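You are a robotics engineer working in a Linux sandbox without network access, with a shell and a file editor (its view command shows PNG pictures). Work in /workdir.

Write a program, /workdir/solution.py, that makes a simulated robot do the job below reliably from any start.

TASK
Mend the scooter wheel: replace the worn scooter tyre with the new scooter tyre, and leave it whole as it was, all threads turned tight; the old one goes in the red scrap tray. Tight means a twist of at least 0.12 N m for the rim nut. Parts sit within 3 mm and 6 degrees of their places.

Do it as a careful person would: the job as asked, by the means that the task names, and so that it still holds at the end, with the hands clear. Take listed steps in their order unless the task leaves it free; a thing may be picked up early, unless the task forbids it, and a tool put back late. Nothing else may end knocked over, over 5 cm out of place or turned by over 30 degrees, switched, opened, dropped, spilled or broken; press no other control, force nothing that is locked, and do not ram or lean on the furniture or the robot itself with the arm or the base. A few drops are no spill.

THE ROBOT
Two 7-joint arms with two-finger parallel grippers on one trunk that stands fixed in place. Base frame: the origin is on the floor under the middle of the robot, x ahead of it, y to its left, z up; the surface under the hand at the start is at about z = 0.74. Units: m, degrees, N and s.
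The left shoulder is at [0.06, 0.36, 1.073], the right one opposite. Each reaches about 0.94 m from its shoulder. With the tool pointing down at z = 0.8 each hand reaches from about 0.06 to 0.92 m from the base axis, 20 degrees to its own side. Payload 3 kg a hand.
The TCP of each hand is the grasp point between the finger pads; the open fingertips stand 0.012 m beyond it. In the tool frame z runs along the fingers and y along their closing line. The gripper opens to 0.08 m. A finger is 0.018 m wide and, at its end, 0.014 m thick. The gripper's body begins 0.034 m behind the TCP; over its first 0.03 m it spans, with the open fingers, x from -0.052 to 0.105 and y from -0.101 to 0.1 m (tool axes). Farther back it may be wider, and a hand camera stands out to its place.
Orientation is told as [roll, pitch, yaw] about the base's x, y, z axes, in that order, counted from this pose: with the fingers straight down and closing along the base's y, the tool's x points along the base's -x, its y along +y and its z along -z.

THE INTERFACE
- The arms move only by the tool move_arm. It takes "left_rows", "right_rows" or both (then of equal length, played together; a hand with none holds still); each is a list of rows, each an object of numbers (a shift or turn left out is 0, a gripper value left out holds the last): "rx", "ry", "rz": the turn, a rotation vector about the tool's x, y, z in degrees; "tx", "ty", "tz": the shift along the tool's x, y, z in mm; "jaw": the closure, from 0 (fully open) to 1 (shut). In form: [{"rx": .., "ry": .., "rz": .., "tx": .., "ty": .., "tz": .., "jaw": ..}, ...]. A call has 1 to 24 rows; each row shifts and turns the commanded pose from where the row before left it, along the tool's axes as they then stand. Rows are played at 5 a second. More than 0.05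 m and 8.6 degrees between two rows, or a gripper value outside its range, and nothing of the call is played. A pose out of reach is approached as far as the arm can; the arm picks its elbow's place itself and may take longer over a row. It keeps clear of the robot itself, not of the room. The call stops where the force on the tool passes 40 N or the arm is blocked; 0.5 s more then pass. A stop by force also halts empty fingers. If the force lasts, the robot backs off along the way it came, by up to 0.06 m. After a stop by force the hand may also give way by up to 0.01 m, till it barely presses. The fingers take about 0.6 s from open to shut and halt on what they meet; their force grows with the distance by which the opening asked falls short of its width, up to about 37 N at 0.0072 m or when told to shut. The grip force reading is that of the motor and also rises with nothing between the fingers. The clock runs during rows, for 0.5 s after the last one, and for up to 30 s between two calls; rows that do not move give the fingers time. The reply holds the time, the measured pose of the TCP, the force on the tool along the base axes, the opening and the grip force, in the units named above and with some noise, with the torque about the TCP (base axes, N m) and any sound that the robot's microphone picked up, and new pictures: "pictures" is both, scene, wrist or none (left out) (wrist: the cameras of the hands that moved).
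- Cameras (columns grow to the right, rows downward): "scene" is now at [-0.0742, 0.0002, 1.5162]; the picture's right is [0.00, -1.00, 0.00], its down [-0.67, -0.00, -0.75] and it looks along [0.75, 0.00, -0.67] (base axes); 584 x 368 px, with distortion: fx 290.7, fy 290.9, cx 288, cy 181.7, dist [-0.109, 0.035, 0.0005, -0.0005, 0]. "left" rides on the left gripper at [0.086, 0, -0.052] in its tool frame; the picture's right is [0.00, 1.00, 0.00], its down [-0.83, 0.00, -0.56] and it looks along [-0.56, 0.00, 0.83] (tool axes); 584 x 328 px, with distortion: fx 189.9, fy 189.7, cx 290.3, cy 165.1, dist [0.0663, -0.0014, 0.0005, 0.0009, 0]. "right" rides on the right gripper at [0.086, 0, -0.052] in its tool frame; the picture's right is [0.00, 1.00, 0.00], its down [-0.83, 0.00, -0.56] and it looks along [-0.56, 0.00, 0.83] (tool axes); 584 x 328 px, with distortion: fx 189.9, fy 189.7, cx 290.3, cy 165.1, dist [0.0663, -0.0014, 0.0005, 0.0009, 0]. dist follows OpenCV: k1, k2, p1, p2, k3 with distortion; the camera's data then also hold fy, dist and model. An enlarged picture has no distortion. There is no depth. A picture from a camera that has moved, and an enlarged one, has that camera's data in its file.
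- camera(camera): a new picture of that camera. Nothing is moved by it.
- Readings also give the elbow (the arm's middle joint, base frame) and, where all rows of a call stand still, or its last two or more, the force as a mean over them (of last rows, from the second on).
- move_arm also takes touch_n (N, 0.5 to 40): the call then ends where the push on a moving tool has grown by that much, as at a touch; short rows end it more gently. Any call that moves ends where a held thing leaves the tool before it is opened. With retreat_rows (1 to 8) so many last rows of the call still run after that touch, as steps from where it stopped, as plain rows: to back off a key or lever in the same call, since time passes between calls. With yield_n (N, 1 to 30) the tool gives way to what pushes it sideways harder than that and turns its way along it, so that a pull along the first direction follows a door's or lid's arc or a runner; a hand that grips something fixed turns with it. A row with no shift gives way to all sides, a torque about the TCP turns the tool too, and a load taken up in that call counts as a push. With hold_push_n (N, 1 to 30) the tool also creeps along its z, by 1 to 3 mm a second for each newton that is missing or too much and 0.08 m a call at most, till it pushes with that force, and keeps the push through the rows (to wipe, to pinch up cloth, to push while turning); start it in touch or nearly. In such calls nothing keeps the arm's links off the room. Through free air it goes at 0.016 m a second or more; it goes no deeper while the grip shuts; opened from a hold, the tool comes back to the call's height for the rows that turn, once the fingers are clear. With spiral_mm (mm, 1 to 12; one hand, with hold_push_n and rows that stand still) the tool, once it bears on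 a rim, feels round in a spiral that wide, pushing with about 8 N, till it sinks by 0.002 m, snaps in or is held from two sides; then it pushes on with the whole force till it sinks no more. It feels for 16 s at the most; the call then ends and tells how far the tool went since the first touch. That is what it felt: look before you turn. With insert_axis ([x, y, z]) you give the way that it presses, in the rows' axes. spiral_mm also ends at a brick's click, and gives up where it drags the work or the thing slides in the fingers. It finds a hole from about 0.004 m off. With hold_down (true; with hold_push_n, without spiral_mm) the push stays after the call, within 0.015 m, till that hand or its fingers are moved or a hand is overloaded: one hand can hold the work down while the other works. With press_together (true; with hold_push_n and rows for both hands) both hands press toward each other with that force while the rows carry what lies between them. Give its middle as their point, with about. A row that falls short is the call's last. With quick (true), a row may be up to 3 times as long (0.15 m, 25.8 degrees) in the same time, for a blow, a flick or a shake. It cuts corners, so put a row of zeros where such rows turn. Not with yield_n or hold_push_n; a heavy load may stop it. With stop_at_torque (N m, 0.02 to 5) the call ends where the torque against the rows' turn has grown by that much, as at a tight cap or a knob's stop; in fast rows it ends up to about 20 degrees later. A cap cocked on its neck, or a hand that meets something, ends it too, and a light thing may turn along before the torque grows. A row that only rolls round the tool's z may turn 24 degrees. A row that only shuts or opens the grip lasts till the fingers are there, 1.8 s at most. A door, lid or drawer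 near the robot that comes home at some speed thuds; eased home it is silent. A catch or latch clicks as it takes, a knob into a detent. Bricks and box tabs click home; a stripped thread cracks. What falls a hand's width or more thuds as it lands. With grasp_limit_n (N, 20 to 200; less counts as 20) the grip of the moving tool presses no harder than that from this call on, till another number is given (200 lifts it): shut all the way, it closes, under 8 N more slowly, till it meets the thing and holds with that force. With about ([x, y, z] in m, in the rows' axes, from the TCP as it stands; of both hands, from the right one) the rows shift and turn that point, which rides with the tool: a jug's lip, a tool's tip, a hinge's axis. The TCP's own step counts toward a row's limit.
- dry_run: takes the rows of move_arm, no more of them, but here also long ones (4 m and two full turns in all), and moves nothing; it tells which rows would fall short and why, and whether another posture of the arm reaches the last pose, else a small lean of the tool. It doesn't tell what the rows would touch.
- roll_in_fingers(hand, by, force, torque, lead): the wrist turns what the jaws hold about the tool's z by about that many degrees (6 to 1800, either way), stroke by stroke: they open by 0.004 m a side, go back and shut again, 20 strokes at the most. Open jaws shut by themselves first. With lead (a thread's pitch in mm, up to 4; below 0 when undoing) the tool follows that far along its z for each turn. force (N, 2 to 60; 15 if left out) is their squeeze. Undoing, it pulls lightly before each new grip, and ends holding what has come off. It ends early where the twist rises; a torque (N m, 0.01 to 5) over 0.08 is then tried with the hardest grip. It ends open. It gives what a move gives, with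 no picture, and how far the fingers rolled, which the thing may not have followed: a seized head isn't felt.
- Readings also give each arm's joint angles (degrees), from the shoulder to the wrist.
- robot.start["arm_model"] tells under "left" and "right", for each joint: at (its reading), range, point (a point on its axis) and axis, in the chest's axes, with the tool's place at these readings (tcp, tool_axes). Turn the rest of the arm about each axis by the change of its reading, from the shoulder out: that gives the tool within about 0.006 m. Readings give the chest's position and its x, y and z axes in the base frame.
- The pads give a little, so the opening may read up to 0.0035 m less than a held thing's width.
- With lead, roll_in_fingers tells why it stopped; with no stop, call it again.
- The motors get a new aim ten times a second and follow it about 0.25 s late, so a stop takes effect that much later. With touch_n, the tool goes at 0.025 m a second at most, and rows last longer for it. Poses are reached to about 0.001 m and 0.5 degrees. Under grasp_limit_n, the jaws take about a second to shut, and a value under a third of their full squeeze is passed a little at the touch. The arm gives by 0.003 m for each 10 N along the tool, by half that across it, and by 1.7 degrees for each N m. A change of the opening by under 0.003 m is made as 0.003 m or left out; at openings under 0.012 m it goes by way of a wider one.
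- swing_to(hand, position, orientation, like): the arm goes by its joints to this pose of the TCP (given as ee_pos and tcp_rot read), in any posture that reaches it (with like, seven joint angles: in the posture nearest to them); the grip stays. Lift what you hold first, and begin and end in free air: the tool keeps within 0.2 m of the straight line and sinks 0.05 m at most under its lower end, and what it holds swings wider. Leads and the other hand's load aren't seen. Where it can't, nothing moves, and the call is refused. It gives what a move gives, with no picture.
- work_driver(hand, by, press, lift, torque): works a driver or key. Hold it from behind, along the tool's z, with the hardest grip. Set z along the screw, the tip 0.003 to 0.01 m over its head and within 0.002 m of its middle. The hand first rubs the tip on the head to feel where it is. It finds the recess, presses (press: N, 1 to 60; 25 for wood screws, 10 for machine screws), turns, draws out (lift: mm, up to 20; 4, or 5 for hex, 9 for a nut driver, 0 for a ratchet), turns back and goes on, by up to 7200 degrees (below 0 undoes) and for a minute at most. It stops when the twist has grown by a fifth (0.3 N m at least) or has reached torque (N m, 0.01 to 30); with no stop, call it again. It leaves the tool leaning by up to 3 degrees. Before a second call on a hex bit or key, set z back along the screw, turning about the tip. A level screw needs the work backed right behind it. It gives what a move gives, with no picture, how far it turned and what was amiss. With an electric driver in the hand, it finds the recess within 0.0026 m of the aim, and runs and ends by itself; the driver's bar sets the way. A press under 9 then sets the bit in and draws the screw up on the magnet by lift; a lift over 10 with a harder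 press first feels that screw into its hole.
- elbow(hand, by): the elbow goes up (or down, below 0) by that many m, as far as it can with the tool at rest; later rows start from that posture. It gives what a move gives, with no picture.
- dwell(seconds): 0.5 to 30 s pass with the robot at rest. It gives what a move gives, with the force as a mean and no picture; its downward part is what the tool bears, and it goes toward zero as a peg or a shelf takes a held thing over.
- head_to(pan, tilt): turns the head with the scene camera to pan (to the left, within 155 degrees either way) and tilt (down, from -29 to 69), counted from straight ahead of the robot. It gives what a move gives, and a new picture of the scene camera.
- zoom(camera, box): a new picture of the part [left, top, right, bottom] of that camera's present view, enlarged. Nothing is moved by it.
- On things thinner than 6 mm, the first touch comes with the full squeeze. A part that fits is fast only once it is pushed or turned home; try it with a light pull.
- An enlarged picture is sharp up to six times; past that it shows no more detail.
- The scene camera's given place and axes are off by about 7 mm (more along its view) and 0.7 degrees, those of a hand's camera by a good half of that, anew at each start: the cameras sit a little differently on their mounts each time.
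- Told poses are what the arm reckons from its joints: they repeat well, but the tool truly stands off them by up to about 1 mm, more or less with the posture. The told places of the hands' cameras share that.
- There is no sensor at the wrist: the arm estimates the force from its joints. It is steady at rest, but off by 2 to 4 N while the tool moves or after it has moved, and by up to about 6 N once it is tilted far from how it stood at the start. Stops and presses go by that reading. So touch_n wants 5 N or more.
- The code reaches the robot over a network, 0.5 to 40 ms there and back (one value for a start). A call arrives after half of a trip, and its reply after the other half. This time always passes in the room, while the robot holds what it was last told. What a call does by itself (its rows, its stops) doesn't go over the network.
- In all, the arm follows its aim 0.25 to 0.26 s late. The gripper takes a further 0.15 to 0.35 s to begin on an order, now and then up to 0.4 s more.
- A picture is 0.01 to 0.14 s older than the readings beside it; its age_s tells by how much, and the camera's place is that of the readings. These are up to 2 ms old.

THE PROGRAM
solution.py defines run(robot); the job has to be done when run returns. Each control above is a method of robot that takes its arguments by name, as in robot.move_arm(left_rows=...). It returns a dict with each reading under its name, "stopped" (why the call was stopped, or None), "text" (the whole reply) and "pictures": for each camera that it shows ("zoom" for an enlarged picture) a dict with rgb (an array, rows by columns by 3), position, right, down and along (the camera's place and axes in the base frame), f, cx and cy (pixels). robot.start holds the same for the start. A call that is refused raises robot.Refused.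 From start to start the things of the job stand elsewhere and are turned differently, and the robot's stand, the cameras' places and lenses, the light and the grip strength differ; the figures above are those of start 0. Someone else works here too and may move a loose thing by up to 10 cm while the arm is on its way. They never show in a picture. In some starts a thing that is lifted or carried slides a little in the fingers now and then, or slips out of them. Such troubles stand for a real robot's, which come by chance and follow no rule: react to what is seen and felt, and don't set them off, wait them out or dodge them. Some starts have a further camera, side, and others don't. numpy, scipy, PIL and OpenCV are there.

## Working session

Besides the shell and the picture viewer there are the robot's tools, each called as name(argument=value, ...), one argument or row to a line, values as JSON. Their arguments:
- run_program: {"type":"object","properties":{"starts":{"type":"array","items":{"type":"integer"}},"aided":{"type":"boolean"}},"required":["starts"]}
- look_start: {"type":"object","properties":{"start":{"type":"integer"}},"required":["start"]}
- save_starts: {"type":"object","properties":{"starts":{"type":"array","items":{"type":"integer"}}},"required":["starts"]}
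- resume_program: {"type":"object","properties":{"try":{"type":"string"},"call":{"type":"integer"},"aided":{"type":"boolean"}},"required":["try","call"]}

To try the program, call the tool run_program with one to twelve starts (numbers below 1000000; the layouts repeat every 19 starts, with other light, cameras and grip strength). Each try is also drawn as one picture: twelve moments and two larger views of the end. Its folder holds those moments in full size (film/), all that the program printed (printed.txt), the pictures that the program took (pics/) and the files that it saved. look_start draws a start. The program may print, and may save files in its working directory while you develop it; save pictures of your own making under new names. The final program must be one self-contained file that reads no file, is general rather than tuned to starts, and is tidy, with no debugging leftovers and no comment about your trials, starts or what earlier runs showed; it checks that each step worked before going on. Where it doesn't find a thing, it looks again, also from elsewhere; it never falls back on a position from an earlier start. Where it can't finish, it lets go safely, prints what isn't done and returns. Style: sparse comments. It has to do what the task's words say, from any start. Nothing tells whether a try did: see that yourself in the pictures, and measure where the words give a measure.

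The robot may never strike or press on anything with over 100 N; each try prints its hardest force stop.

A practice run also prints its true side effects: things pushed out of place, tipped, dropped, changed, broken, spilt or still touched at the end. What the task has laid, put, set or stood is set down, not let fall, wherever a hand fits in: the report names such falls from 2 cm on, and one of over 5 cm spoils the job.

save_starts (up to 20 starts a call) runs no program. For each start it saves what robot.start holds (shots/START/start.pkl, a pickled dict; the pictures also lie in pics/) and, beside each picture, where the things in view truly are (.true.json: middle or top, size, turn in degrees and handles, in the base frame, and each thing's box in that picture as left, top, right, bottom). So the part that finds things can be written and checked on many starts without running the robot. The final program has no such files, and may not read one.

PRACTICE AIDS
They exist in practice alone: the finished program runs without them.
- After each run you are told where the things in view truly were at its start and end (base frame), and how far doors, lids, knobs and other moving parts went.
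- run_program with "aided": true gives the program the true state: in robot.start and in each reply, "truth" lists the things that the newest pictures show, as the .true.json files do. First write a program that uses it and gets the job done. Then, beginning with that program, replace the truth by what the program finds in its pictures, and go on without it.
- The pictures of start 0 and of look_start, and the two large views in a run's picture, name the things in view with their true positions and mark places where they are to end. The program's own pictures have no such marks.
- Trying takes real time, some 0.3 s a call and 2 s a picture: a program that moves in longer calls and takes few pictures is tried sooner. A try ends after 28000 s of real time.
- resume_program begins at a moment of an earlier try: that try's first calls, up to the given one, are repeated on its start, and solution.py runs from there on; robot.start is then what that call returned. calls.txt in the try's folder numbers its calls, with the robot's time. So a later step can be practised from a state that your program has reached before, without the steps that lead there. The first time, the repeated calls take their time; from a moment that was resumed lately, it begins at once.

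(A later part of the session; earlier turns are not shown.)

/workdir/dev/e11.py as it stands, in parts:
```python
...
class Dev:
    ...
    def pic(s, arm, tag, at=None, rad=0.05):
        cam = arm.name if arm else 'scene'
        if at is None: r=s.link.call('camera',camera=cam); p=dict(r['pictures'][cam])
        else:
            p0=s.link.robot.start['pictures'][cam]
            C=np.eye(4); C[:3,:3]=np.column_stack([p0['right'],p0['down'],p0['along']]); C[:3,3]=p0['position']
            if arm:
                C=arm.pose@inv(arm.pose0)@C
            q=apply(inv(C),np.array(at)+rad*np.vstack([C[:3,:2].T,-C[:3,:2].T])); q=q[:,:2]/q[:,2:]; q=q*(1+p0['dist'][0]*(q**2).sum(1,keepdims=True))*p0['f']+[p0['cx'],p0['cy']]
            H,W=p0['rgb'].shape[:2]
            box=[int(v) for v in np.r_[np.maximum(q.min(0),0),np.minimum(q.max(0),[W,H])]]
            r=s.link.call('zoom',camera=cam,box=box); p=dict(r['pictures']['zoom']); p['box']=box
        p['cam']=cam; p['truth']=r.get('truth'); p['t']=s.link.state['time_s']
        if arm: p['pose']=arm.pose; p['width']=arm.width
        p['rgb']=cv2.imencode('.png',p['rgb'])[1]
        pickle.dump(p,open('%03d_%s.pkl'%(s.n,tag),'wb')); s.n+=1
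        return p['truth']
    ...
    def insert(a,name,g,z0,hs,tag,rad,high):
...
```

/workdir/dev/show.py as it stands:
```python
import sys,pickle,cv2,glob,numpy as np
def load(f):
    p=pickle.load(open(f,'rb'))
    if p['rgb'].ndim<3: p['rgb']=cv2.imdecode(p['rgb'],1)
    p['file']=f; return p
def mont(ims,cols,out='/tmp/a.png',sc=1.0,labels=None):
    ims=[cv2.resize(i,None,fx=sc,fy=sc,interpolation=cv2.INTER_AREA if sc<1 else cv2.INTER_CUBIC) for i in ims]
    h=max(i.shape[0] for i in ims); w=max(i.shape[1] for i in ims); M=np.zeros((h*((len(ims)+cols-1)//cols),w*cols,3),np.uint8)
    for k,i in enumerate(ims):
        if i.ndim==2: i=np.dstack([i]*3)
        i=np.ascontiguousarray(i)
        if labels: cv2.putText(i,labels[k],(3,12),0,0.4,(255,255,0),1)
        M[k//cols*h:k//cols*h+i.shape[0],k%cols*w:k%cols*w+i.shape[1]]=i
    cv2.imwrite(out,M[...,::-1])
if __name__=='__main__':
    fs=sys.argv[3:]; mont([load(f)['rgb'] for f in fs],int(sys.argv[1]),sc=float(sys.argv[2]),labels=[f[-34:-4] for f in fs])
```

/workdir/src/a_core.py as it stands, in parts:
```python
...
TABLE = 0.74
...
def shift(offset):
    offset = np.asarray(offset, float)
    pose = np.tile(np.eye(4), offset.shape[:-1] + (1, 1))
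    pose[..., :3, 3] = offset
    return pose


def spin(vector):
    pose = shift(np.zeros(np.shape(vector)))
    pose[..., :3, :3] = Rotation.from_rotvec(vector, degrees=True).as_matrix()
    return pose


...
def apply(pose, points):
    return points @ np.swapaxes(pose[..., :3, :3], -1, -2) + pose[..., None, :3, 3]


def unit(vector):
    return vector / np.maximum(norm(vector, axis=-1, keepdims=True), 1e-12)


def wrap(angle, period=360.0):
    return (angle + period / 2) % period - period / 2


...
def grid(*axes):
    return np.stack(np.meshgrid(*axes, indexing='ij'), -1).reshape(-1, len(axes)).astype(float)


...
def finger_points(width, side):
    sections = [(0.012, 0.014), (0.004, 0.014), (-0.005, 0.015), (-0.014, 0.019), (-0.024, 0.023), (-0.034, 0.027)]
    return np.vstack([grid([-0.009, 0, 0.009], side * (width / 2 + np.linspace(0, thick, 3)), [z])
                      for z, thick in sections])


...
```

View /tmp/a.png

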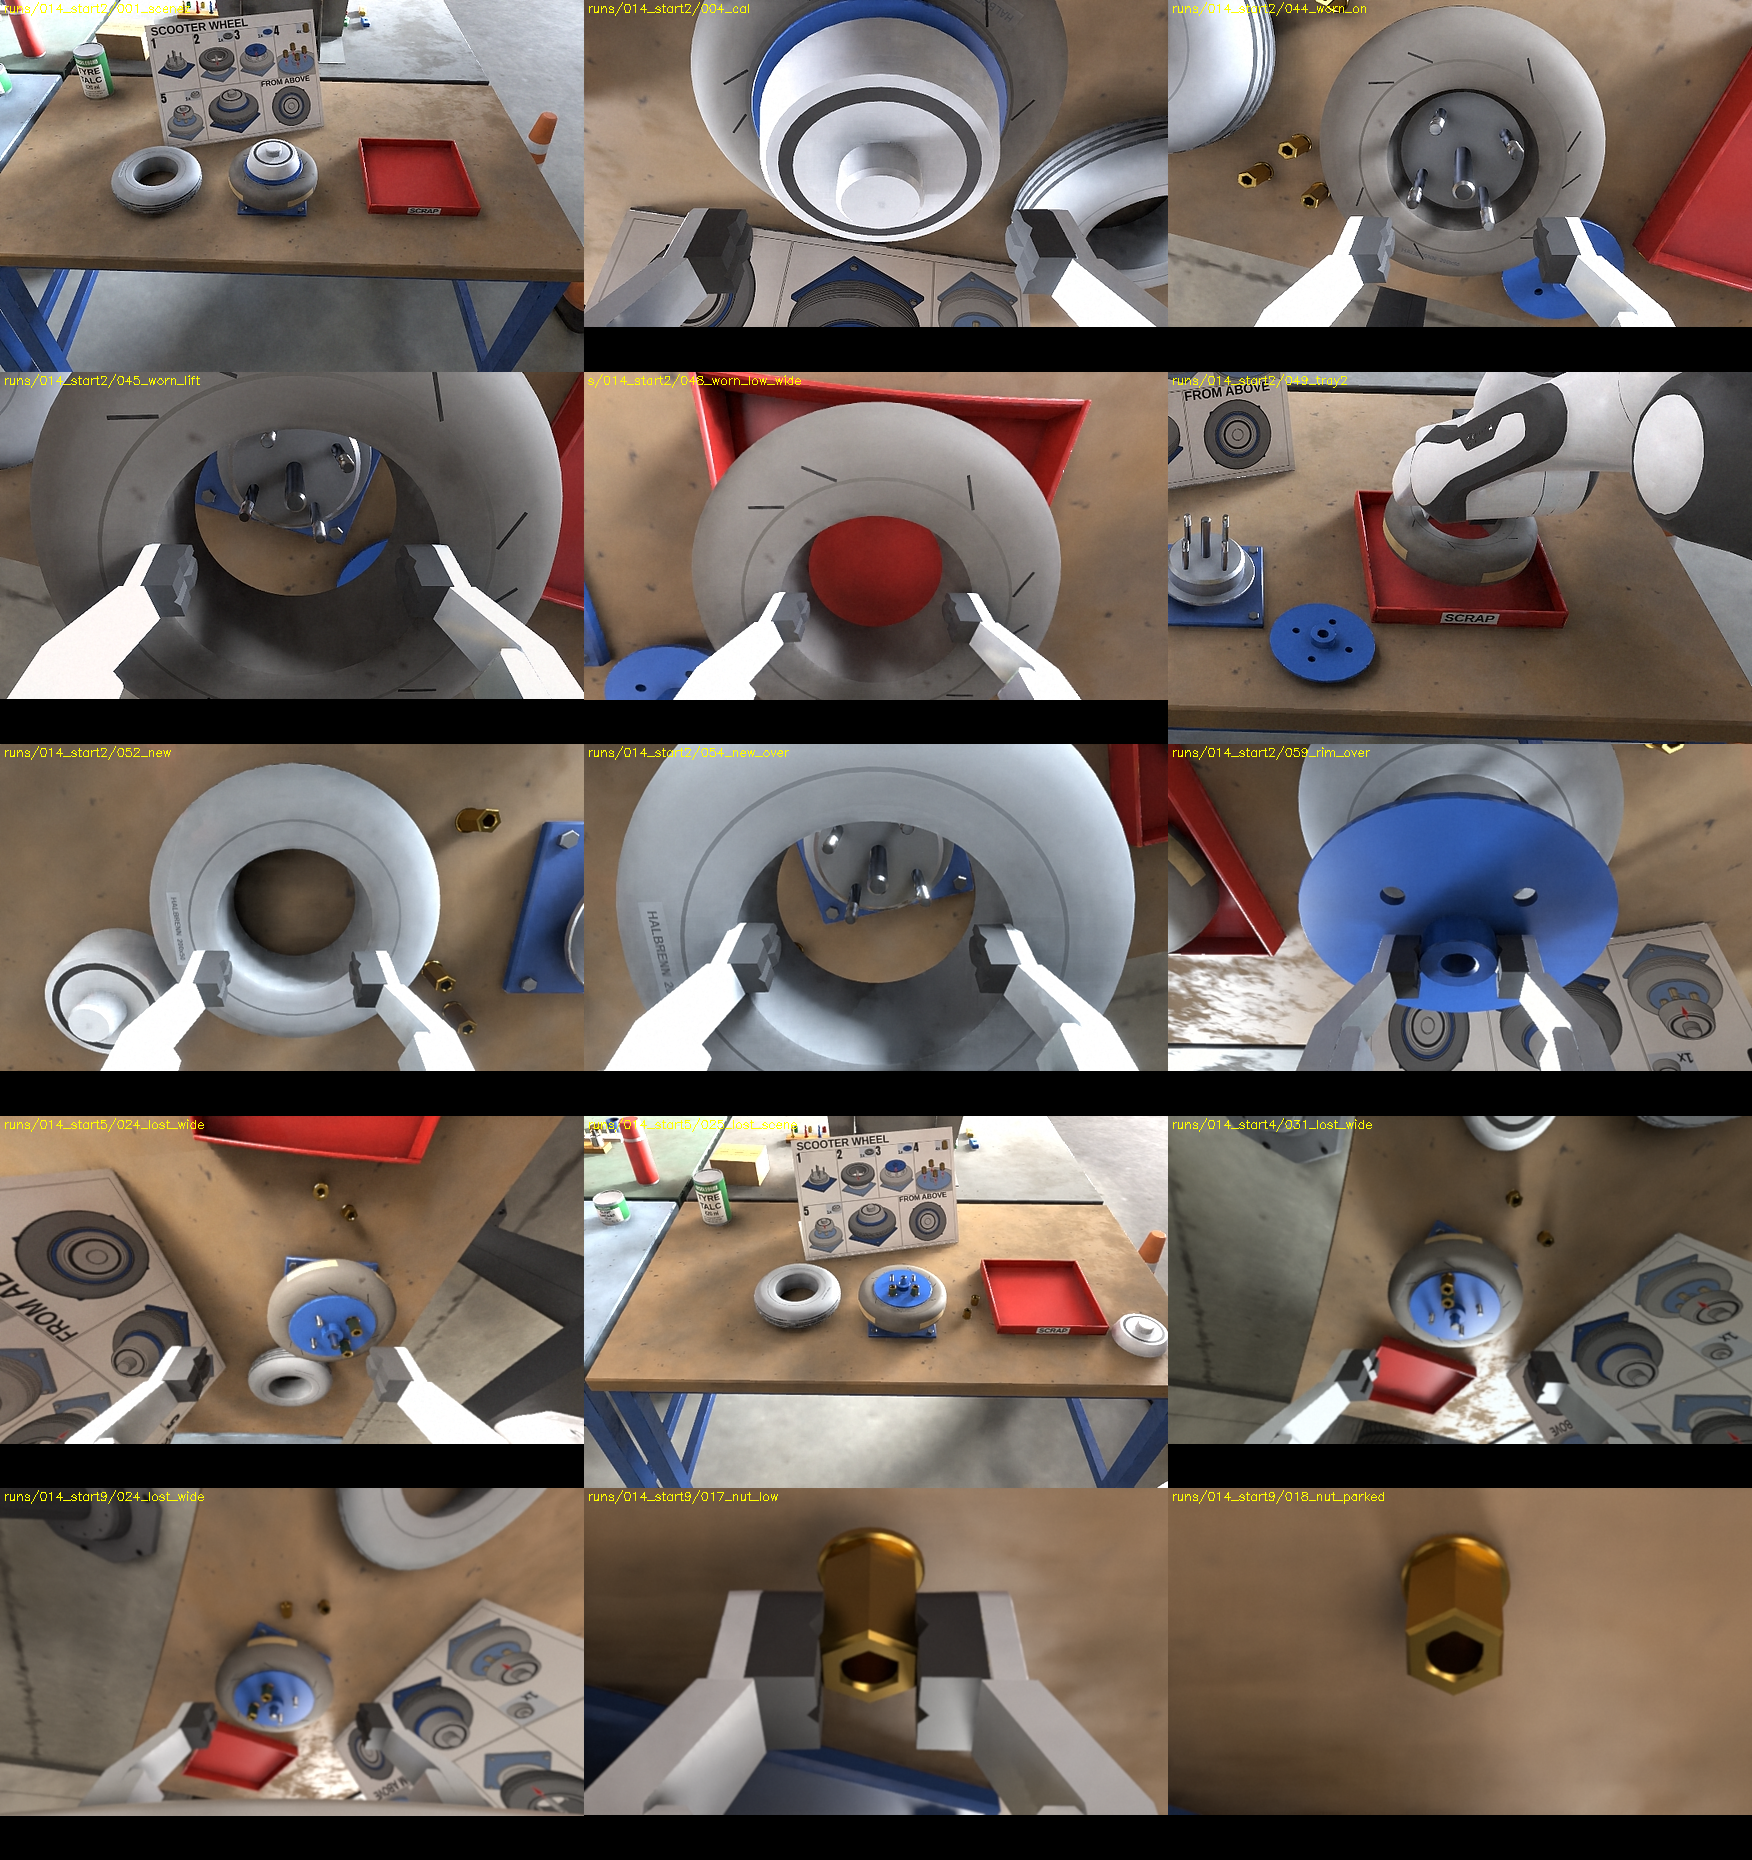

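```bash
cd /workdir && cat > src/b_shapes.py <<'E'


# ---------------------------------------------------------------- shapes (mm)

def ring(radius, z, count, bulge=0.0, centre=(0, 0)):
    """Edge samples (place, direction, bulge); with a bulge, the edge is the outline of a tube that thick."""
    angle = np.linspace(0, 2 * np.pi, count, endpoint=False)
    cos, sin, one = np.cos(angle), np.sin(angle), np.ones(count)
    return np.c_[centre[0] + radius * cos, centre[1] + radius * sin, z * one, -sin, cos, 0 * one, bulge * one]


def line(start, end, count, bulge=0.0):
    places = np.linspace(start, end, count + 2)[1:-1]
    return np.c_[places, np.tile(np.r_[unit(np.subtract(end, start)), bulge], (count, 1))]


def flanks(radius, low, high, count):
    return np.vstack([line(Z * low, Z * high, count, side * radius) for side in (-1, 1)])


def corners(radius, z, sides, first=0.0):
    return apply(spin(Z * first), ring(radius, z, sides)[:, :3])


def polygon(points, count):
    return np.vstack([line(a, b, count) for a, b in zip(points, np.roll(points, 1, 0))])


class Shape:
    """A body turned from a profile of (radius, height) points, and the edges that pictures show of it."""
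    CELL, PAD = 0.00025, 0.03

    def __init__(self, profile, *edges, period=0):
        profile = np.array(profile) / 1000
        self.radius, self.height = profile.max(0)
        self.period = period
        self.middle = shift(Z * self.height / 2)
        self.skin = np.vstack([ring(r, z, 8 + int(400 * r))[:, :3] for r, z in profile])
        size = np.array([self.height + 2 * self.PAD, self.radius + self.PAD]) / self.CELL
        solid = np.zeros(size.astype(int), np.uint8)
        cv2.fillPoly(solid, [np.round((profile + [0, self.PAD]) / self.CELL).astype(np.int32)], 1)
        self.field = self.CELL * (cv2.distanceTransform(1 - solid, cv2.DIST_L2, 5)
                                  - cv2.distanceTransform(solid, cv2.DIST_L2, 5))
        if edges:
            edges = np.vstack(edges)
            self.places, self.directions, self.bulges = edges[:, :3] / 1000, edges[:, 3:6], edges[:, 6:] / 1000
            self.shown = self.sight_table()

    def gap(self, points):
        """Signed distance from the body, up to PAD, of points in its frame."""
        rows, columns = self.field.shape
        row = np.clip((points[..., 2] + self.PAD) / self.CELL + 0.5, 0, rows - 1)
        column = np.minimum(np.hypot(points[..., 0], points[..., 1]) / self.CELL + 0.5, columns - 1)
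        return self.field[row.astype(int), column.astype(int)]

    def sight_table(self):
        polar, azimuth = np.radians(grid(np.arange(2.5, 180, 5), np.arange(-175, 180, 10))).T
        sight = np.c_[np.sin(polar) * np.cos(azimuth), np.sin(polar) * np.sin(azimuth), np.cos(polar)][:, None]
        places = self.places + self.bulges * unit(np.cross(self.directions, sight))
        shown = True
        for distance in np.geomspace(0.001, 2 * self.radius + self.height, 28):
            shown = shown & (self.gap(places + distance * sight) > -0.0006)
        return shown.reshape(36, 36, -1)

    def edges(self, eyes, stride=1):
        """Places, directions and visibility of the edges, for eyes given in the body's frame."""
        index = np.arange(0, len(self.places), stride)
        sight = unit(eyes[..., None, :] - self.places[index])
        places = self.places[index] + self.bulges[index] * unit(np.cross(self.directions[index], sight))
        polar = (np.arccos(sight[..., 2]) * 35.999 / np.pi).astype(int)
        azimuth = (18 + np.arctan2(sight[..., 1], sight[..., 0]) * 17.999 / np.pi).astype(int)
        return places, self.directions[index], self.shown[polar, azimuth, index]


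STUDS = np.array([[24, 24], [24, -24], [-24, -24], [-24, 24]])
HEXAGON = [corners(8.66, z, 6) for z in (2, 22)]
TREAD = [(74 + 25 * np.cos(a), 25 + 25 * np.sin(a)) for a in np.linspace(-np.pi / 2, np.pi / 2, 9)]

TRIM = Shape([(54, 0), (57, 0), (50, 24), (46, 28), (17, 28), (17, 42), (15, 44), (0, 44), (0, 26), (6, 26), (6, 8),
              (9.5, 8), (9.5, 25), (45, 25), (47.5, 22.5)],
             ring(41.4, 28, 48), ring(35.7, 28, 48), ring(46, 28, 24), ring(50, 24, 24), ring(57, 0, 48),
             ring(54, 0, 24), ring(15, 44, 16), ring(17, 42, 16), ring(9.5, 8, 12), flanks(17, 28, 42, 3))
RIM = Shape([(43, 0), (47.5, 0), (47.5, 12), (62.5, 12), (62.5, 16), (15, 16), (15, 28), (7, 28), (7, 12), (43, 12)],
            ring(62.3, 16, 60), ring(62.5, 12, 40), ring(15, 28, 20), ring(7.3, 28, 12), ring(7, 12, 12),
            ring(47.5, 0, 28), ring(43, 0, 28),
            *[ring(4.7, z, 12, centre=stud) for stud in STUDS for z in (12, 16)], period=90)
NUT = Shape([(4.6, 0), (9.5, 0), (9.5, 2), (8, 2), (8, 22), (4.6, 22)],
            ring(9.5, 0.7, 24), ring(4.8, 22, 16), ring(4.8, 0, 16), polygon(HEXAGON[1], 4),
            *[line(a, b, 5) for a, b in zip(*HEXAGON)], period=60)
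TYRE = Shape([(49.5, 0), *TREAD, (49.5, 50)],
             ring(49.5, 50, 60), ring(49.5, 0, 40), ring(74, 25, 80, bulge=25), ring(65.5, 50, 30))
E
cat > src/c_vision.py <<'E'


# ---------------------------------------------------------------- pictures

class View:
    """A picture with its camera, and how far each pixel is from an edge of each direction."""
    BINS = 12

    def __init__(self, picture, mount):
        self.rgb = picture['rgb']
        self.size = np.array(self.rgb.shape[1::-1])
        self.focal = np.array([picture['f'], picture.get('fy', picture['f'])])
        self.centre = np.array([picture['cx'], picture['cy']])
        self.lens = np.array(picture.get('dist', np.zeros(5)), float)
        self.told = shift(picture['position'])
        axes = np.column_stack([picture[name] for name in ('right', 'down', 'along')])
        self.told[:3, :3] = Rotation.from_matrix(axes).as_matrix()
        self.pose = self.told @ mount
        self.covered = np.zeros(self.rgb.shape[:2], np.uint8)
        self.find_edges()

    def find_edges(self):
        self.image = np.log(cv2.GaussianBlur(self.rgb.astype(np.float32), (0, 0), 1.0) + 25)
        dx, dy = (cv2.Sobel(self.image, cv2.CV_32F, *order, scale=1 / 8) for order in ((1, 0), (0, 1)))
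        channel = (dx ** 2 + dy ** 2).argmax(2)[..., None]
        dx, dy = (np.take_along_axis(d, channel, 2)[..., 0] for d in (dx, dy))
        self.faint = float(np.clip(2.5 * np.percentile(np.hypot(dx, dy), 30), 0.008, 0.03))
        scaled = [np.clip(d * 100 / self.faint, -2e4, 2e4).astype(np.int16) for d in (dx, dy)]
        edge = cv2.Canny(*scaled, 100, 180, L2gradient=True) > 0
        direction = np.arctan2(dx, -dy) * self.BINS / np.pi
        self.distance = np.stack([
            cv2.distanceTransform(np.uint8(~edge | (abs(wrap(direction - k, self.BINS)) > 1.2)), cv2.DIST_L2, 3)
            for k in range(self.BINS)]).clip(0, 1000)

    def pixels(self, local):
        flat = local[..., :2] / np.maximum(local[..., 2:], 1e-3)
        if self.lens.any():
            square = np.minimum((flat ** 2).sum(-1, keepdims=True), 4)
            flat = flat * (1 + square * (self.lens[0] + square * self.lens[1]))
        return flat * self.focal + self.centre

    def project(self, points):
        return self.pixels(apply(inv(self.pose), points))

    def inside(self, pixels, border=2):
        return ((pixels >= border) & (pixels < self.size - 1 - border)).all(-1)

    def on_level(self, pixels, z):
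        """Where the rays through pixels reach the height z."""
        flat = (np.array(pixels, float).reshape(-1, 1, 2) - self.centre) / self.focal
        flat = cv2.undistortPoints(flat, np.eye(3), self.lens)[:, 0]
        rays = np.c_[flat, np.ones(len(flat))] @ self.pose[:3, :3].T
        return self.pose[:3, 3] + rays * ((z - self.pose[2, 3]) / np.minimum(rays[:, 2], -1e-3))[:, None]

    def cover(self, points):
        cv2.fillConvexPoly(self.covered, cv2.convexHull(self.project(points).astype(np.int32)), 1)

    def trace(self, places, directions, local):
        """Pixels, picture directions and depths of edge samples whose frame is at local in the camera's."""
        points = apply(local, places)
        pixels = self.pixels(points)
        ahead = self.pixels(points + 1e-4 * directions @ np.swapaxes(local[..., :3, :3], -1, -2))
        return pixels, ahead - pixels, points[..., 2]

    def match(self, shape, poses, slack, stride=1):
        """For each pose, how many edge samples the picture bears out, and how many it should."""
        local = inv(self.pose) @ poses
        places, directions, shown = shape.edges(inv(local)[..., :3, 3], stride)
        pixels, along, depth = self.trace(places, directions, local)
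        column, row = np.moveaxis(np.clip(pixels + 0.5, 0, self.size - 1).astype(int), -1, 0)
        k = np.round(np.arctan2(along[..., 1], along[..., 0]) * self.BINS / np.pi).astype(int)
        reach = np.maximum(slack * self.focal[0] / np.maximum(depth, 0.03), 2.2)
        hit, clutter = (np.maximum(1 - (self.distance[(k + turn) % self.BINS, row, column] / reach) ** 2, 0)
                        for turn in (0, self.BINS // 2))
        inside = self.inside(pixels)
        seen = shown & inside & (self.covered[row, column] == 0)
        return (seen * hit * (1 - 0.3 * clutter)).sum(-1), seen.sum(-1) + 0.5 * (shown & ~inside).sum(-1)

    def snap(self, shape, pose, slack):
        """Pairs edge samples with the picture's edges near them: (places, pixels, normals)."""
        local = inv(self.pose) @ pose
        places, directions, shown = shape.edges(inv(local)[:3, 3])
        pixels, along, depth = self.trace(places, directions, local)
        normals = unit(along[:, ::-1] * [-1, 1])
        reach = np.clip(slack * self.focal[0] / np.median(depth), 2.0, 12.0)
        offsets = np.arange(-reach - 1, reach + 1.1, 0.25)
        comb = (pixels[:, None] + offsets[:, None] * normals[:, None]).astype(np.float32)
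        profile = cv2.remap(self.image, comb, None, cv2.INTER_CUBIC, borderMode=cv2.BORDER_REPLICATE)
        slope = abs(profile[:, 6:] - profile[:, :-6]).max(2) / 1.5
        inner, offsets = slope[:, 1:-1], offsets[4:-4]
        peak = (inner >= slope[:, :-2]) & (inner >= slope[:, 2:]) & (inner > self.faint)
        choice = (peak * np.sqrt(inner) * np.exp(-(offsets / reach) ** 2)).argmax(1)
        column, row = np.clip(pixels + 0.5, 0, self.size - 1).astype(int).T
        good = shown & peak.any(1) & self.inside(pixels, 4) & (self.covered[row, column] == 0)
        return places[good], (pixels + offsets[choice, None] * normals)[good], normals[good]

    def misses(self, pairs, local):
        places, pixels, normals = pairs
        return ((self.pixels(apply(local, places)) - pixels) * normals).sum(1)


def nudge(change):
    """The small motion given as (x, y, z in mm, turn about x, y, z in degrees)."""
    return shift(change[..., :3] / 1000) @ spin(change[..., 3:])


def score(shape, views, poses, slack=0.0007, stride=1):
    poses = np.reshape(poses, (-1, 4, 4))
    sums = [sum(np.array(view.match(shape, batch, slack, stride)) for view in views)
            for batch in np.array_split(poses, len(poses) // 1000 + 1)]
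    hits, expected = np.concatenate(sums, 1)
    return hits / np.maximum(expected, 0.3 * len(views) * len(shape.places) / stride)


def polish(shape, views, frame, offset, spread):
    """Moves the frame, within its spread, till the edges of the shape at frame @ offset lie on the pictures'."""
    change = np.zeros(6)
    for slack in (0.0012, 0.0006):
        pairs = [view.snap(shape, frame @ nudge(change * spread) @ offset, slack) for view in views]

        def misses(x):
            pose = frame @ nudge(x * spread) @ offset
            return np.concatenate([view.misses(p, inv(view.pose) @ pose) for view, p in zip(views, pairs)] + [x])

        change = least_squares(misses, change, loss='cauchy', max_nfev=20).x
    return frame @ nudge(change * spread)


def search(shape, views, frames, spread, offset=np.eye(4), keep=24):
    """The best (score, pose) of the shape at frame @ offset, for frames near the given ones."""
    random, spread = np.random.default_rng(0), np.array(spread, float)
    frames, scale = np.reshape(frames, (-1, 4, 4)), 1.0
    for _ in range(7):
        if len(frames) <= keep:
            copies = np.repeat(frames, 30 * keep // len(frames), 0)
            frames = np.concatenate([frames, copies @ nudge(random.normal(size=(len(copies), 6)) * spread * scale)])
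            scale *= 0.65
        slack = max(0.0015 * scale * spread[:3].max(), 0.0007)
        scores = score(shape, views, frames @ offset, slack, 3 if len(frames) > 5000 else 1)
        frames = frames[np.argsort(-scores)[:keep]]
    pose = polish(shape, views, frames[0], offset, spread) @ offset
    return score(shape, views, pose)[0], pose


def calibrate(views, frame, offset, spread, mount_spread):
    """Fits a camera's mount, and the frame within its spread, to views of the trim at frame @ offset."""
    scale, change = np.r_[mount_spread, spread], np.zeros(12)
    poses = [search(TRIM, [view], frame, (7, 7, 4, 0, 0, 0), offset)[1] for view in views]
    for slack in (0.001, 0.001, 0.0006):
        pairs = [view.snap(TRIM, pose, slack) for view, pose in zip(views, poses)]

        def misses(x):
            mount, pose = nudge((x * scale)[:6]), frame @ nudge((x * scale)[6:]) @ offset
            return np.concatenate([v.misses(p, inv(v.told @ mount) @ pose) for v, p in zip(views, pairs)] + [2 * x])

        change = least_squares(misses, change, loss='soft_l1').x
        mount, moved = nudge((change * scale)[:6]), frame @ nudge((change * scale)[6:])
        poses = [moved @ offset] * len(views)
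        for view in views:
            view.pose = view.told @ mount
    return score(TRIM, views, poses[0])[0], mount, moved
E
cat > dev/lib.py <<'E'
import sys,time,glob,pickle; sys.path.insert(0,'/workdir/dev')
from show import load,mont
for f in ('a_core','b_shapes','c_vision'): exec(compile(open(f'/workdir/src/{f}.py').read(),f,'exec'))
np.set_printoptions(precision=2, suppress=True, linewidth=200)
def mk(f,mount=np.eye(4)):
    p=load(f); v=View(p,mount[p['cam']] if isinstance(mount,dict) else mount); v.pic=p
    if 'pose' in p:
        for s in (-1,1):
            P=finger_points(p['width'],s)
            for i in range(0,45,9): v.cover(apply(p['pose'],P[i:i+18]))
    return v
def draw(v,items,edges=False):
    im=v.rgb.copy()
    if edges: im[v.distance.min(0)==0]=(0,255,0)
    im[cv2.morphologyEx(v.covered,cv2.MORPH_GRADIENT,np.ones((2,2)))>0]=(0,255,255)
    for sh,pose in items:
        local=inv(v.pose)@pose; P,D,s=sh.edges(inv(local)[:3,3])
        for u in v.pixels(apply(local,P))[s]:
            if abs(u).max()<3000: cv2.circle(im,tuple(int(round(a*8)) for a in u),9,(255,0,255),-1,cv2.LINE_AA,3)
    return im
def tru(p,name,at=None):
    c=[t for t in p['truth'] if t['name']==name]
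    return min(c,key=lambda t:norm(np.array(t['centre'])-at)) if at is not None and c else (c+[None])[0]
E
cat > dev/t1.py <<'E'
exec(open('/workdir/dev/lib.py').read())
out={}
for s in (0,1,2,3,4,5,6,7,8,9,13,14):
    vs=[mk(f) for f in sorted(glob.glob(f'runs/014_start{s}/*_cal*.pkl'))]; t0=time.time()
    W=np.array(tru(vs[0].pic,'wheel trim')['centre']); W[2]=TABLE
    sc,m,fr=calibrate(vs[2:],shift(W+[0.004,-0.003,0]),shift(Z*0.09),(10,10,0,0,0,0),(4,4,5,.4,.4,.4))
    sc2,m2,_=calibrate(vs[:2],fr,shift(Z*0.09),(0,)*6,(4,4,5,.4,.4,.4))
    v3=[mk(f) for f in glob.glob(f'runs/014_start{s}/*scenew.pkl')]
    sc3,m3,_=calibrate(v3,fr,shift(Z*0.09),(0,)*6,(7,7,10,.7,.7,.7))
    f=lambda m:np.r_[m[:3,3]*1000,Rotation.from_matrix(m[:3,:3]).as_rotvec(degrees=True)].round(1)
    print(s,'%.2f %.2f %.2f'%(sc,sc2,sc3),(fr[:2,3]-W[:2])*1000,f(m),f(m2),f(m3),'%.1fs'%(time.time()-t0),'%.3f'%vs[3].faint)
    out[s]={vs[2].pic['cam']:m,vs[0].pic['cam']:m2,'scene':m3,'wheel':fr}
    if s in (0,9): out['im%d'%s]=[draw(v,[(TRIM,fr@shift(Z*0.09))],k%2==1) for k,v in enumerate(vs[3:5]+v3)]
mont(out.pop('im0')+out.pop('im9'),3); pickle.dump(out,open('dev/mounts.pkl','wb'))
E
time python3 dev/t1.py
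```

```text
0 0.74 0.74 0.78 [0.2  0.15] [ 1.  -4.1 -4.3  0.4  0.4  0.1] [ 1.4 -2.7  3.3  0.1  0.3 -0.1] [-1.9 -4.3 -1.7 -0.  -0.2 -0.1] 2.7s 0.018
1 0.76 0.78 0.81 [-0.16 -0.25] [ 3.7 -1.2 -1.2  0.4 -0.6  0.1] [ 2.   2.  -3.3  0.4 -0.1  0.1] [ 1.7 -8.1 -2.1 -1.   0.2  0.2] 2.5s 0.012
2 0.76 0.78 0.79 [-0.59 -1.45] [ 1.3 -2.5 -6.9  0.3 -0.1 -0. ] [-2.4  1.4 -2.2  0.2  0.1  0. ] [ 0.7 -3.7 17.6 -0.6  0.7 -0.3] 2.4s 0.015
3 0.78 0.70 0.78 [-0.21 -0.04] [ 0.5 -1.4  2.6  0.3  0.1 -0.1] [-2.8  2.5 -0.7  0.1 -0.   0.4] [-1.5 -7.6  9.9 -0.2 -1.1  0.1] 2.5s 0.015
4 0.72 0.75 0.78 [0.05 0.17] [ 1.3 -5.7  1.8 -0.6  0.2 -0.8] [ 2.3  0.9 -0.7  0.5 -0.3 -0.1] [ 0.6 -2.   5.3 -0.6  0.2 -0. ] 2.4s 0.014
5 0.75 0.77 0.74 [-0.04 -0.12] [ 0.1 -0.2  6.   0.1  0.3 -0.1] [-1.2  3.   4.6  0.8 -0.4 -0.1] [ 6.3 -3.7  4.7  0.   0.5  0.4] 2.6s 0.017
6 0.64 0.67 0.75 [-0.35  0.15] [-1.2  2.2  6.2  0.5 -0.6 -0. ] [ 1.7  0.9  6.1  0.1 -0.4  0.2] [ 0.4 -3.  -0.8 -0.3 -0.2  0.6] 2.5s 0.014
7 0.71 0.72 0.75 [-0.14 -0.07] [-0.8 -0.9  3.2  0.   0.7 -0.1] [-0.4  0.2  1.3 -0.2 -0.2  0.2] [ 0.8 -4.5  2.  -0.5  0.1  0.1] 2.4s 0.025
8 0.77 0.75 0.81 [-0.45  0.27] [-6.2 -2.  -2.   0.3  0.3  0.1] [-0.4 -0.7  4.2  0.4 -0.1  0.3] [ 0.7 -2.   2.6 -0.3 -0.   0.3] 2.4s 0.014
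9 0.73 0.77 0.78 [-0.4  -0.06] [ 0.4  4.4 -6.1  0.2  0.4 -0.3] [-2.7  4.4 -1.8  0.4 -0.1 -0.6] [-0.2 -9.7 20.4 -0.1  0.5 -0.5] 2.5s 0.012
13 0.74 0.73 0.80 [-0.65  0.33] [ 2.1  0.1 -1.1  0.1 -0.4  0.6] [ 3.6 -0.6 -1.4 -0.7 -0.  -0. ] [ 1.6  0.4  7.1 -0.6  0.5 -0.1] 2.5s 0.011
14 0.66 0.80 0.78 [ 0.67 -0.29] [-4.7  0.2 11.8  0.   0.2 -0.1] [-1.1  2.5  1.1  0.9 -0.4 -0.1] [ 0.6 -7.6 18.4 -0.8 -0.1  0.4] 2.5s 0.013
real	0m36.587s
user	0m34.690s
sys	0m0.744s
```

View /tmp/a.png

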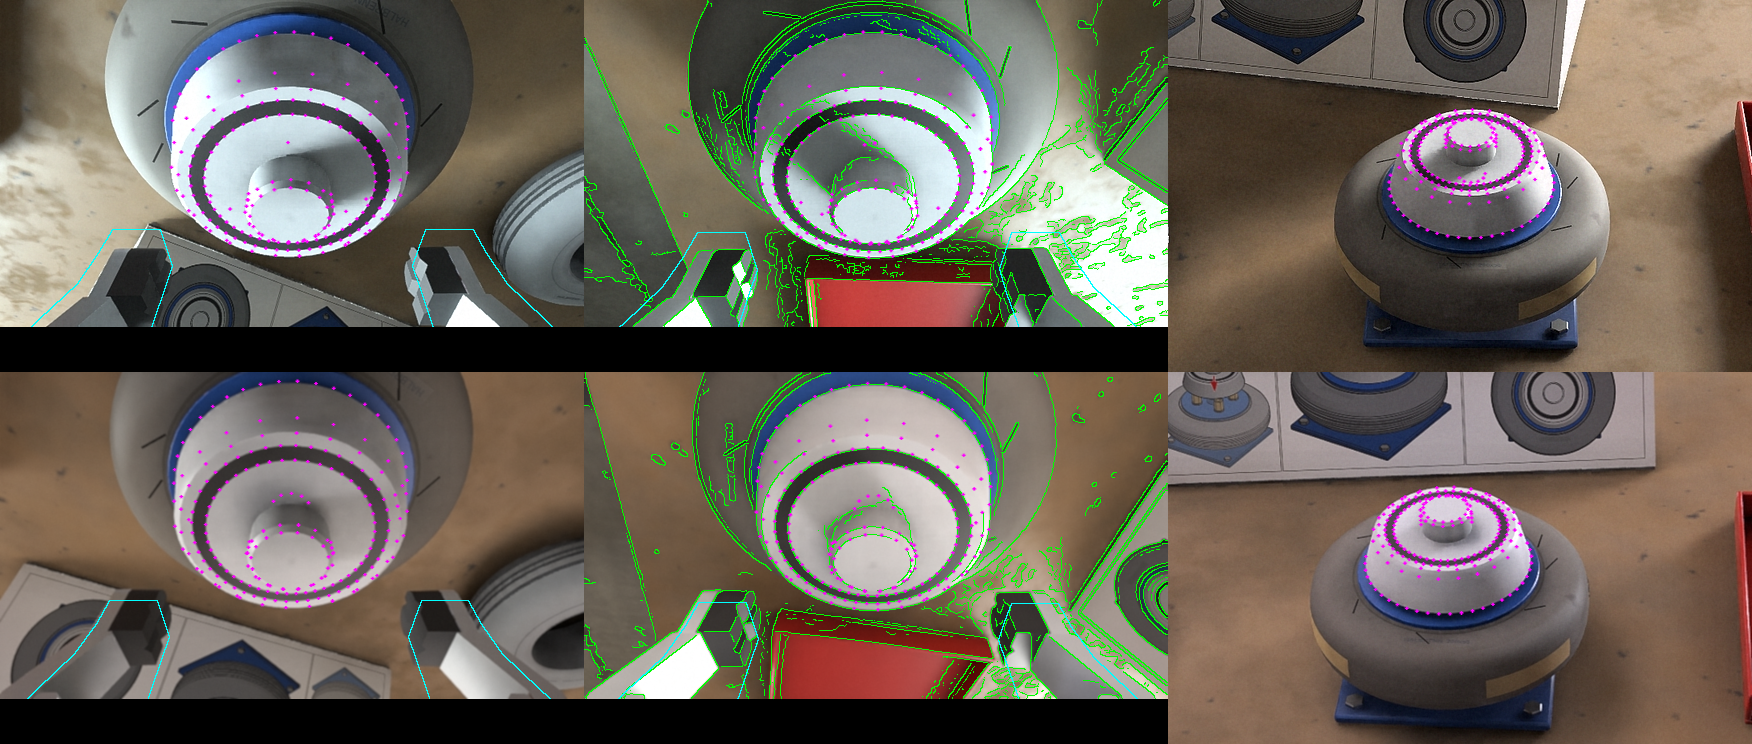

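```bash
cd /workdir && cat > dev/t2.py <<'E'
exec(open('/workdir/dev/lib.py').read())
M=pickle.load(open('dev/mounts.pkl','rb'))
prof=[(54, 0), (57, 0), (49, 24), (46, 28), (17, 28), (17, 42), (15, 44), (0, 44),(0,0)]
rings=np.array([(41.4,28),(35.7,28),(46,28),(48.5,25.5),(57,0),(15,44),(17,42)],float)
S=(0,1,2,3,5,8,13); V={s:[mk(f,M[s]) for f in sorted(glob.glob(f'runs/014_start{s}/*_cal*.pkl'))[2:]] for s in S}
x=np.zeros(len(S)*8+14); r0=rings.copy(); free=np.ones((7,2)); free[4]=0; free[5,1]=0
def un(x,i,s): 
    d=x[14+8*i:22+8*i]; return M[s][V[s][0].pic['cam']]@nudge(d[:6]), M[s]['wheel']@shift([d[6]/1000,d[7]/1000,0.09])
for it in range(3):
    shapes=[Shape(prof,ring(r,z,60)) for r,z in rings]; pairs=[]
    for i,s in enumerate(S):
        m,P=un(x,i,s)
        for v in V[s]:
            v.pose=v.told@m
            pr=[v.snap(sh,P,0.0008) for sh in shapes]
            pairs.append((i,s,v,np.concatenate([[k]*len(p[0]) for k,p in enumerate(pr)]).astype(int),[np.vstack(a) for a in zip(*pr)]))
    def res(x,by=False):
        rr=(r0+x[:14].reshape(7,2)*free)/1000; o=[]; U={s:un(x,i,s) for i,s in enumerate(S)}
        for i,s,v,k,(P,u,n) in pairs:
            m,T=U[s]; Q=np.c_[unit(P[:,:2])*rr[k,:1],rr[k,1]]; o.append(v.misses((Q,u,n),inv(v.told@m)@T))
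        return np.concatenate(o+[x[14:]*np.tile([.3,.3,.3,3,3,3,.1,.1],len(S))])
    x=least_squares(res,x,loss='cauchy',max_nfev=8).x; rings=r0+x[:14].reshape(7,2)*free
    r=res(x); K=np.concatenate([p[3] for p in pairs]); r=r[:len(K)]
    print(rings.ravel(),[(int((K==k).sum()),round(float(np.median(abs(r[K==k]))),2)) for k in range(7)])
print(x[14:].reshape(-1,8))
E
time python3 dev/t2.py; python3 - <<'E'
import pickle,sys; sys.path.insert(0,'/workdir/dev')
from show import *
a=pickle.load(open('/workdir/runs/012_start0/pics.pkl','rb')); b=pickle.load(open('/workdir/runs/010_start11/pics.pkl','rb'))
mont([a[k]['rgb'] for k in ('u0','u2','u3','u4','u5')]+[b['h1']['rgb']],3)
E
```

```text
[41.53 27.78 36.02 27.91 46.76 27.95 48.92 26.25 57.    0.   15.04 44.   17.02 41.87] [(1680, 0.23), (1680, 0.23), (1483, 0.35), (922, 0.41), (850, 0.31), (1525, 0.43), (1401, 0.35)]
[41.54 27.82 36.04 27.96 46.83 28.08 49.4  26.03 57.    0.   15.01 44.   17.01 41.88] [(1680, 0.24), (1680, 0.24), (1557, 0.37), (1057, 0.37), (842, 0.29), (1515, 0.41), (1367, 0.33)]
[41.55 27.88 36.04 28.02 46.84 28.16 49.67 25.83 57.    0.   14.99 44.   17.01 41.92] [(1680, 0.25), (1680, 0.24), (1567, 0.31), (1104, 0.31), (841, 0.26), (1504, 0.37), (1355, 0.3)]
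[[-0.11 -0.41 -0.88 -0.12  0.05  0.03  0.03  0.03]
 [ 0.13 -0.37 -0.95 -0.12 -0.04  0.1   0.01 -0.  ]
 [ 0.01 -0.42 -0.99 -0.13 -0.    0.01  0.01  0.  ]
 [-0.08 -0.38 -0.94 -0.12  0.03 -0.09  0.03  0.02]
 [ 0.08 -0.41 -0.91 -0.14 -0.02  0.13 -0.    0.01]
 [-0.1  -0.4  -0.96 -0.13  0.04 -0.02  0.01 -0.  ]
 [ 0.4  -0.35 -0.88 -0.11 -0.12  0.23  0.01 -0.02]]
real	0m11.499s
user	0m12.650s
sys	0m0.443s
```

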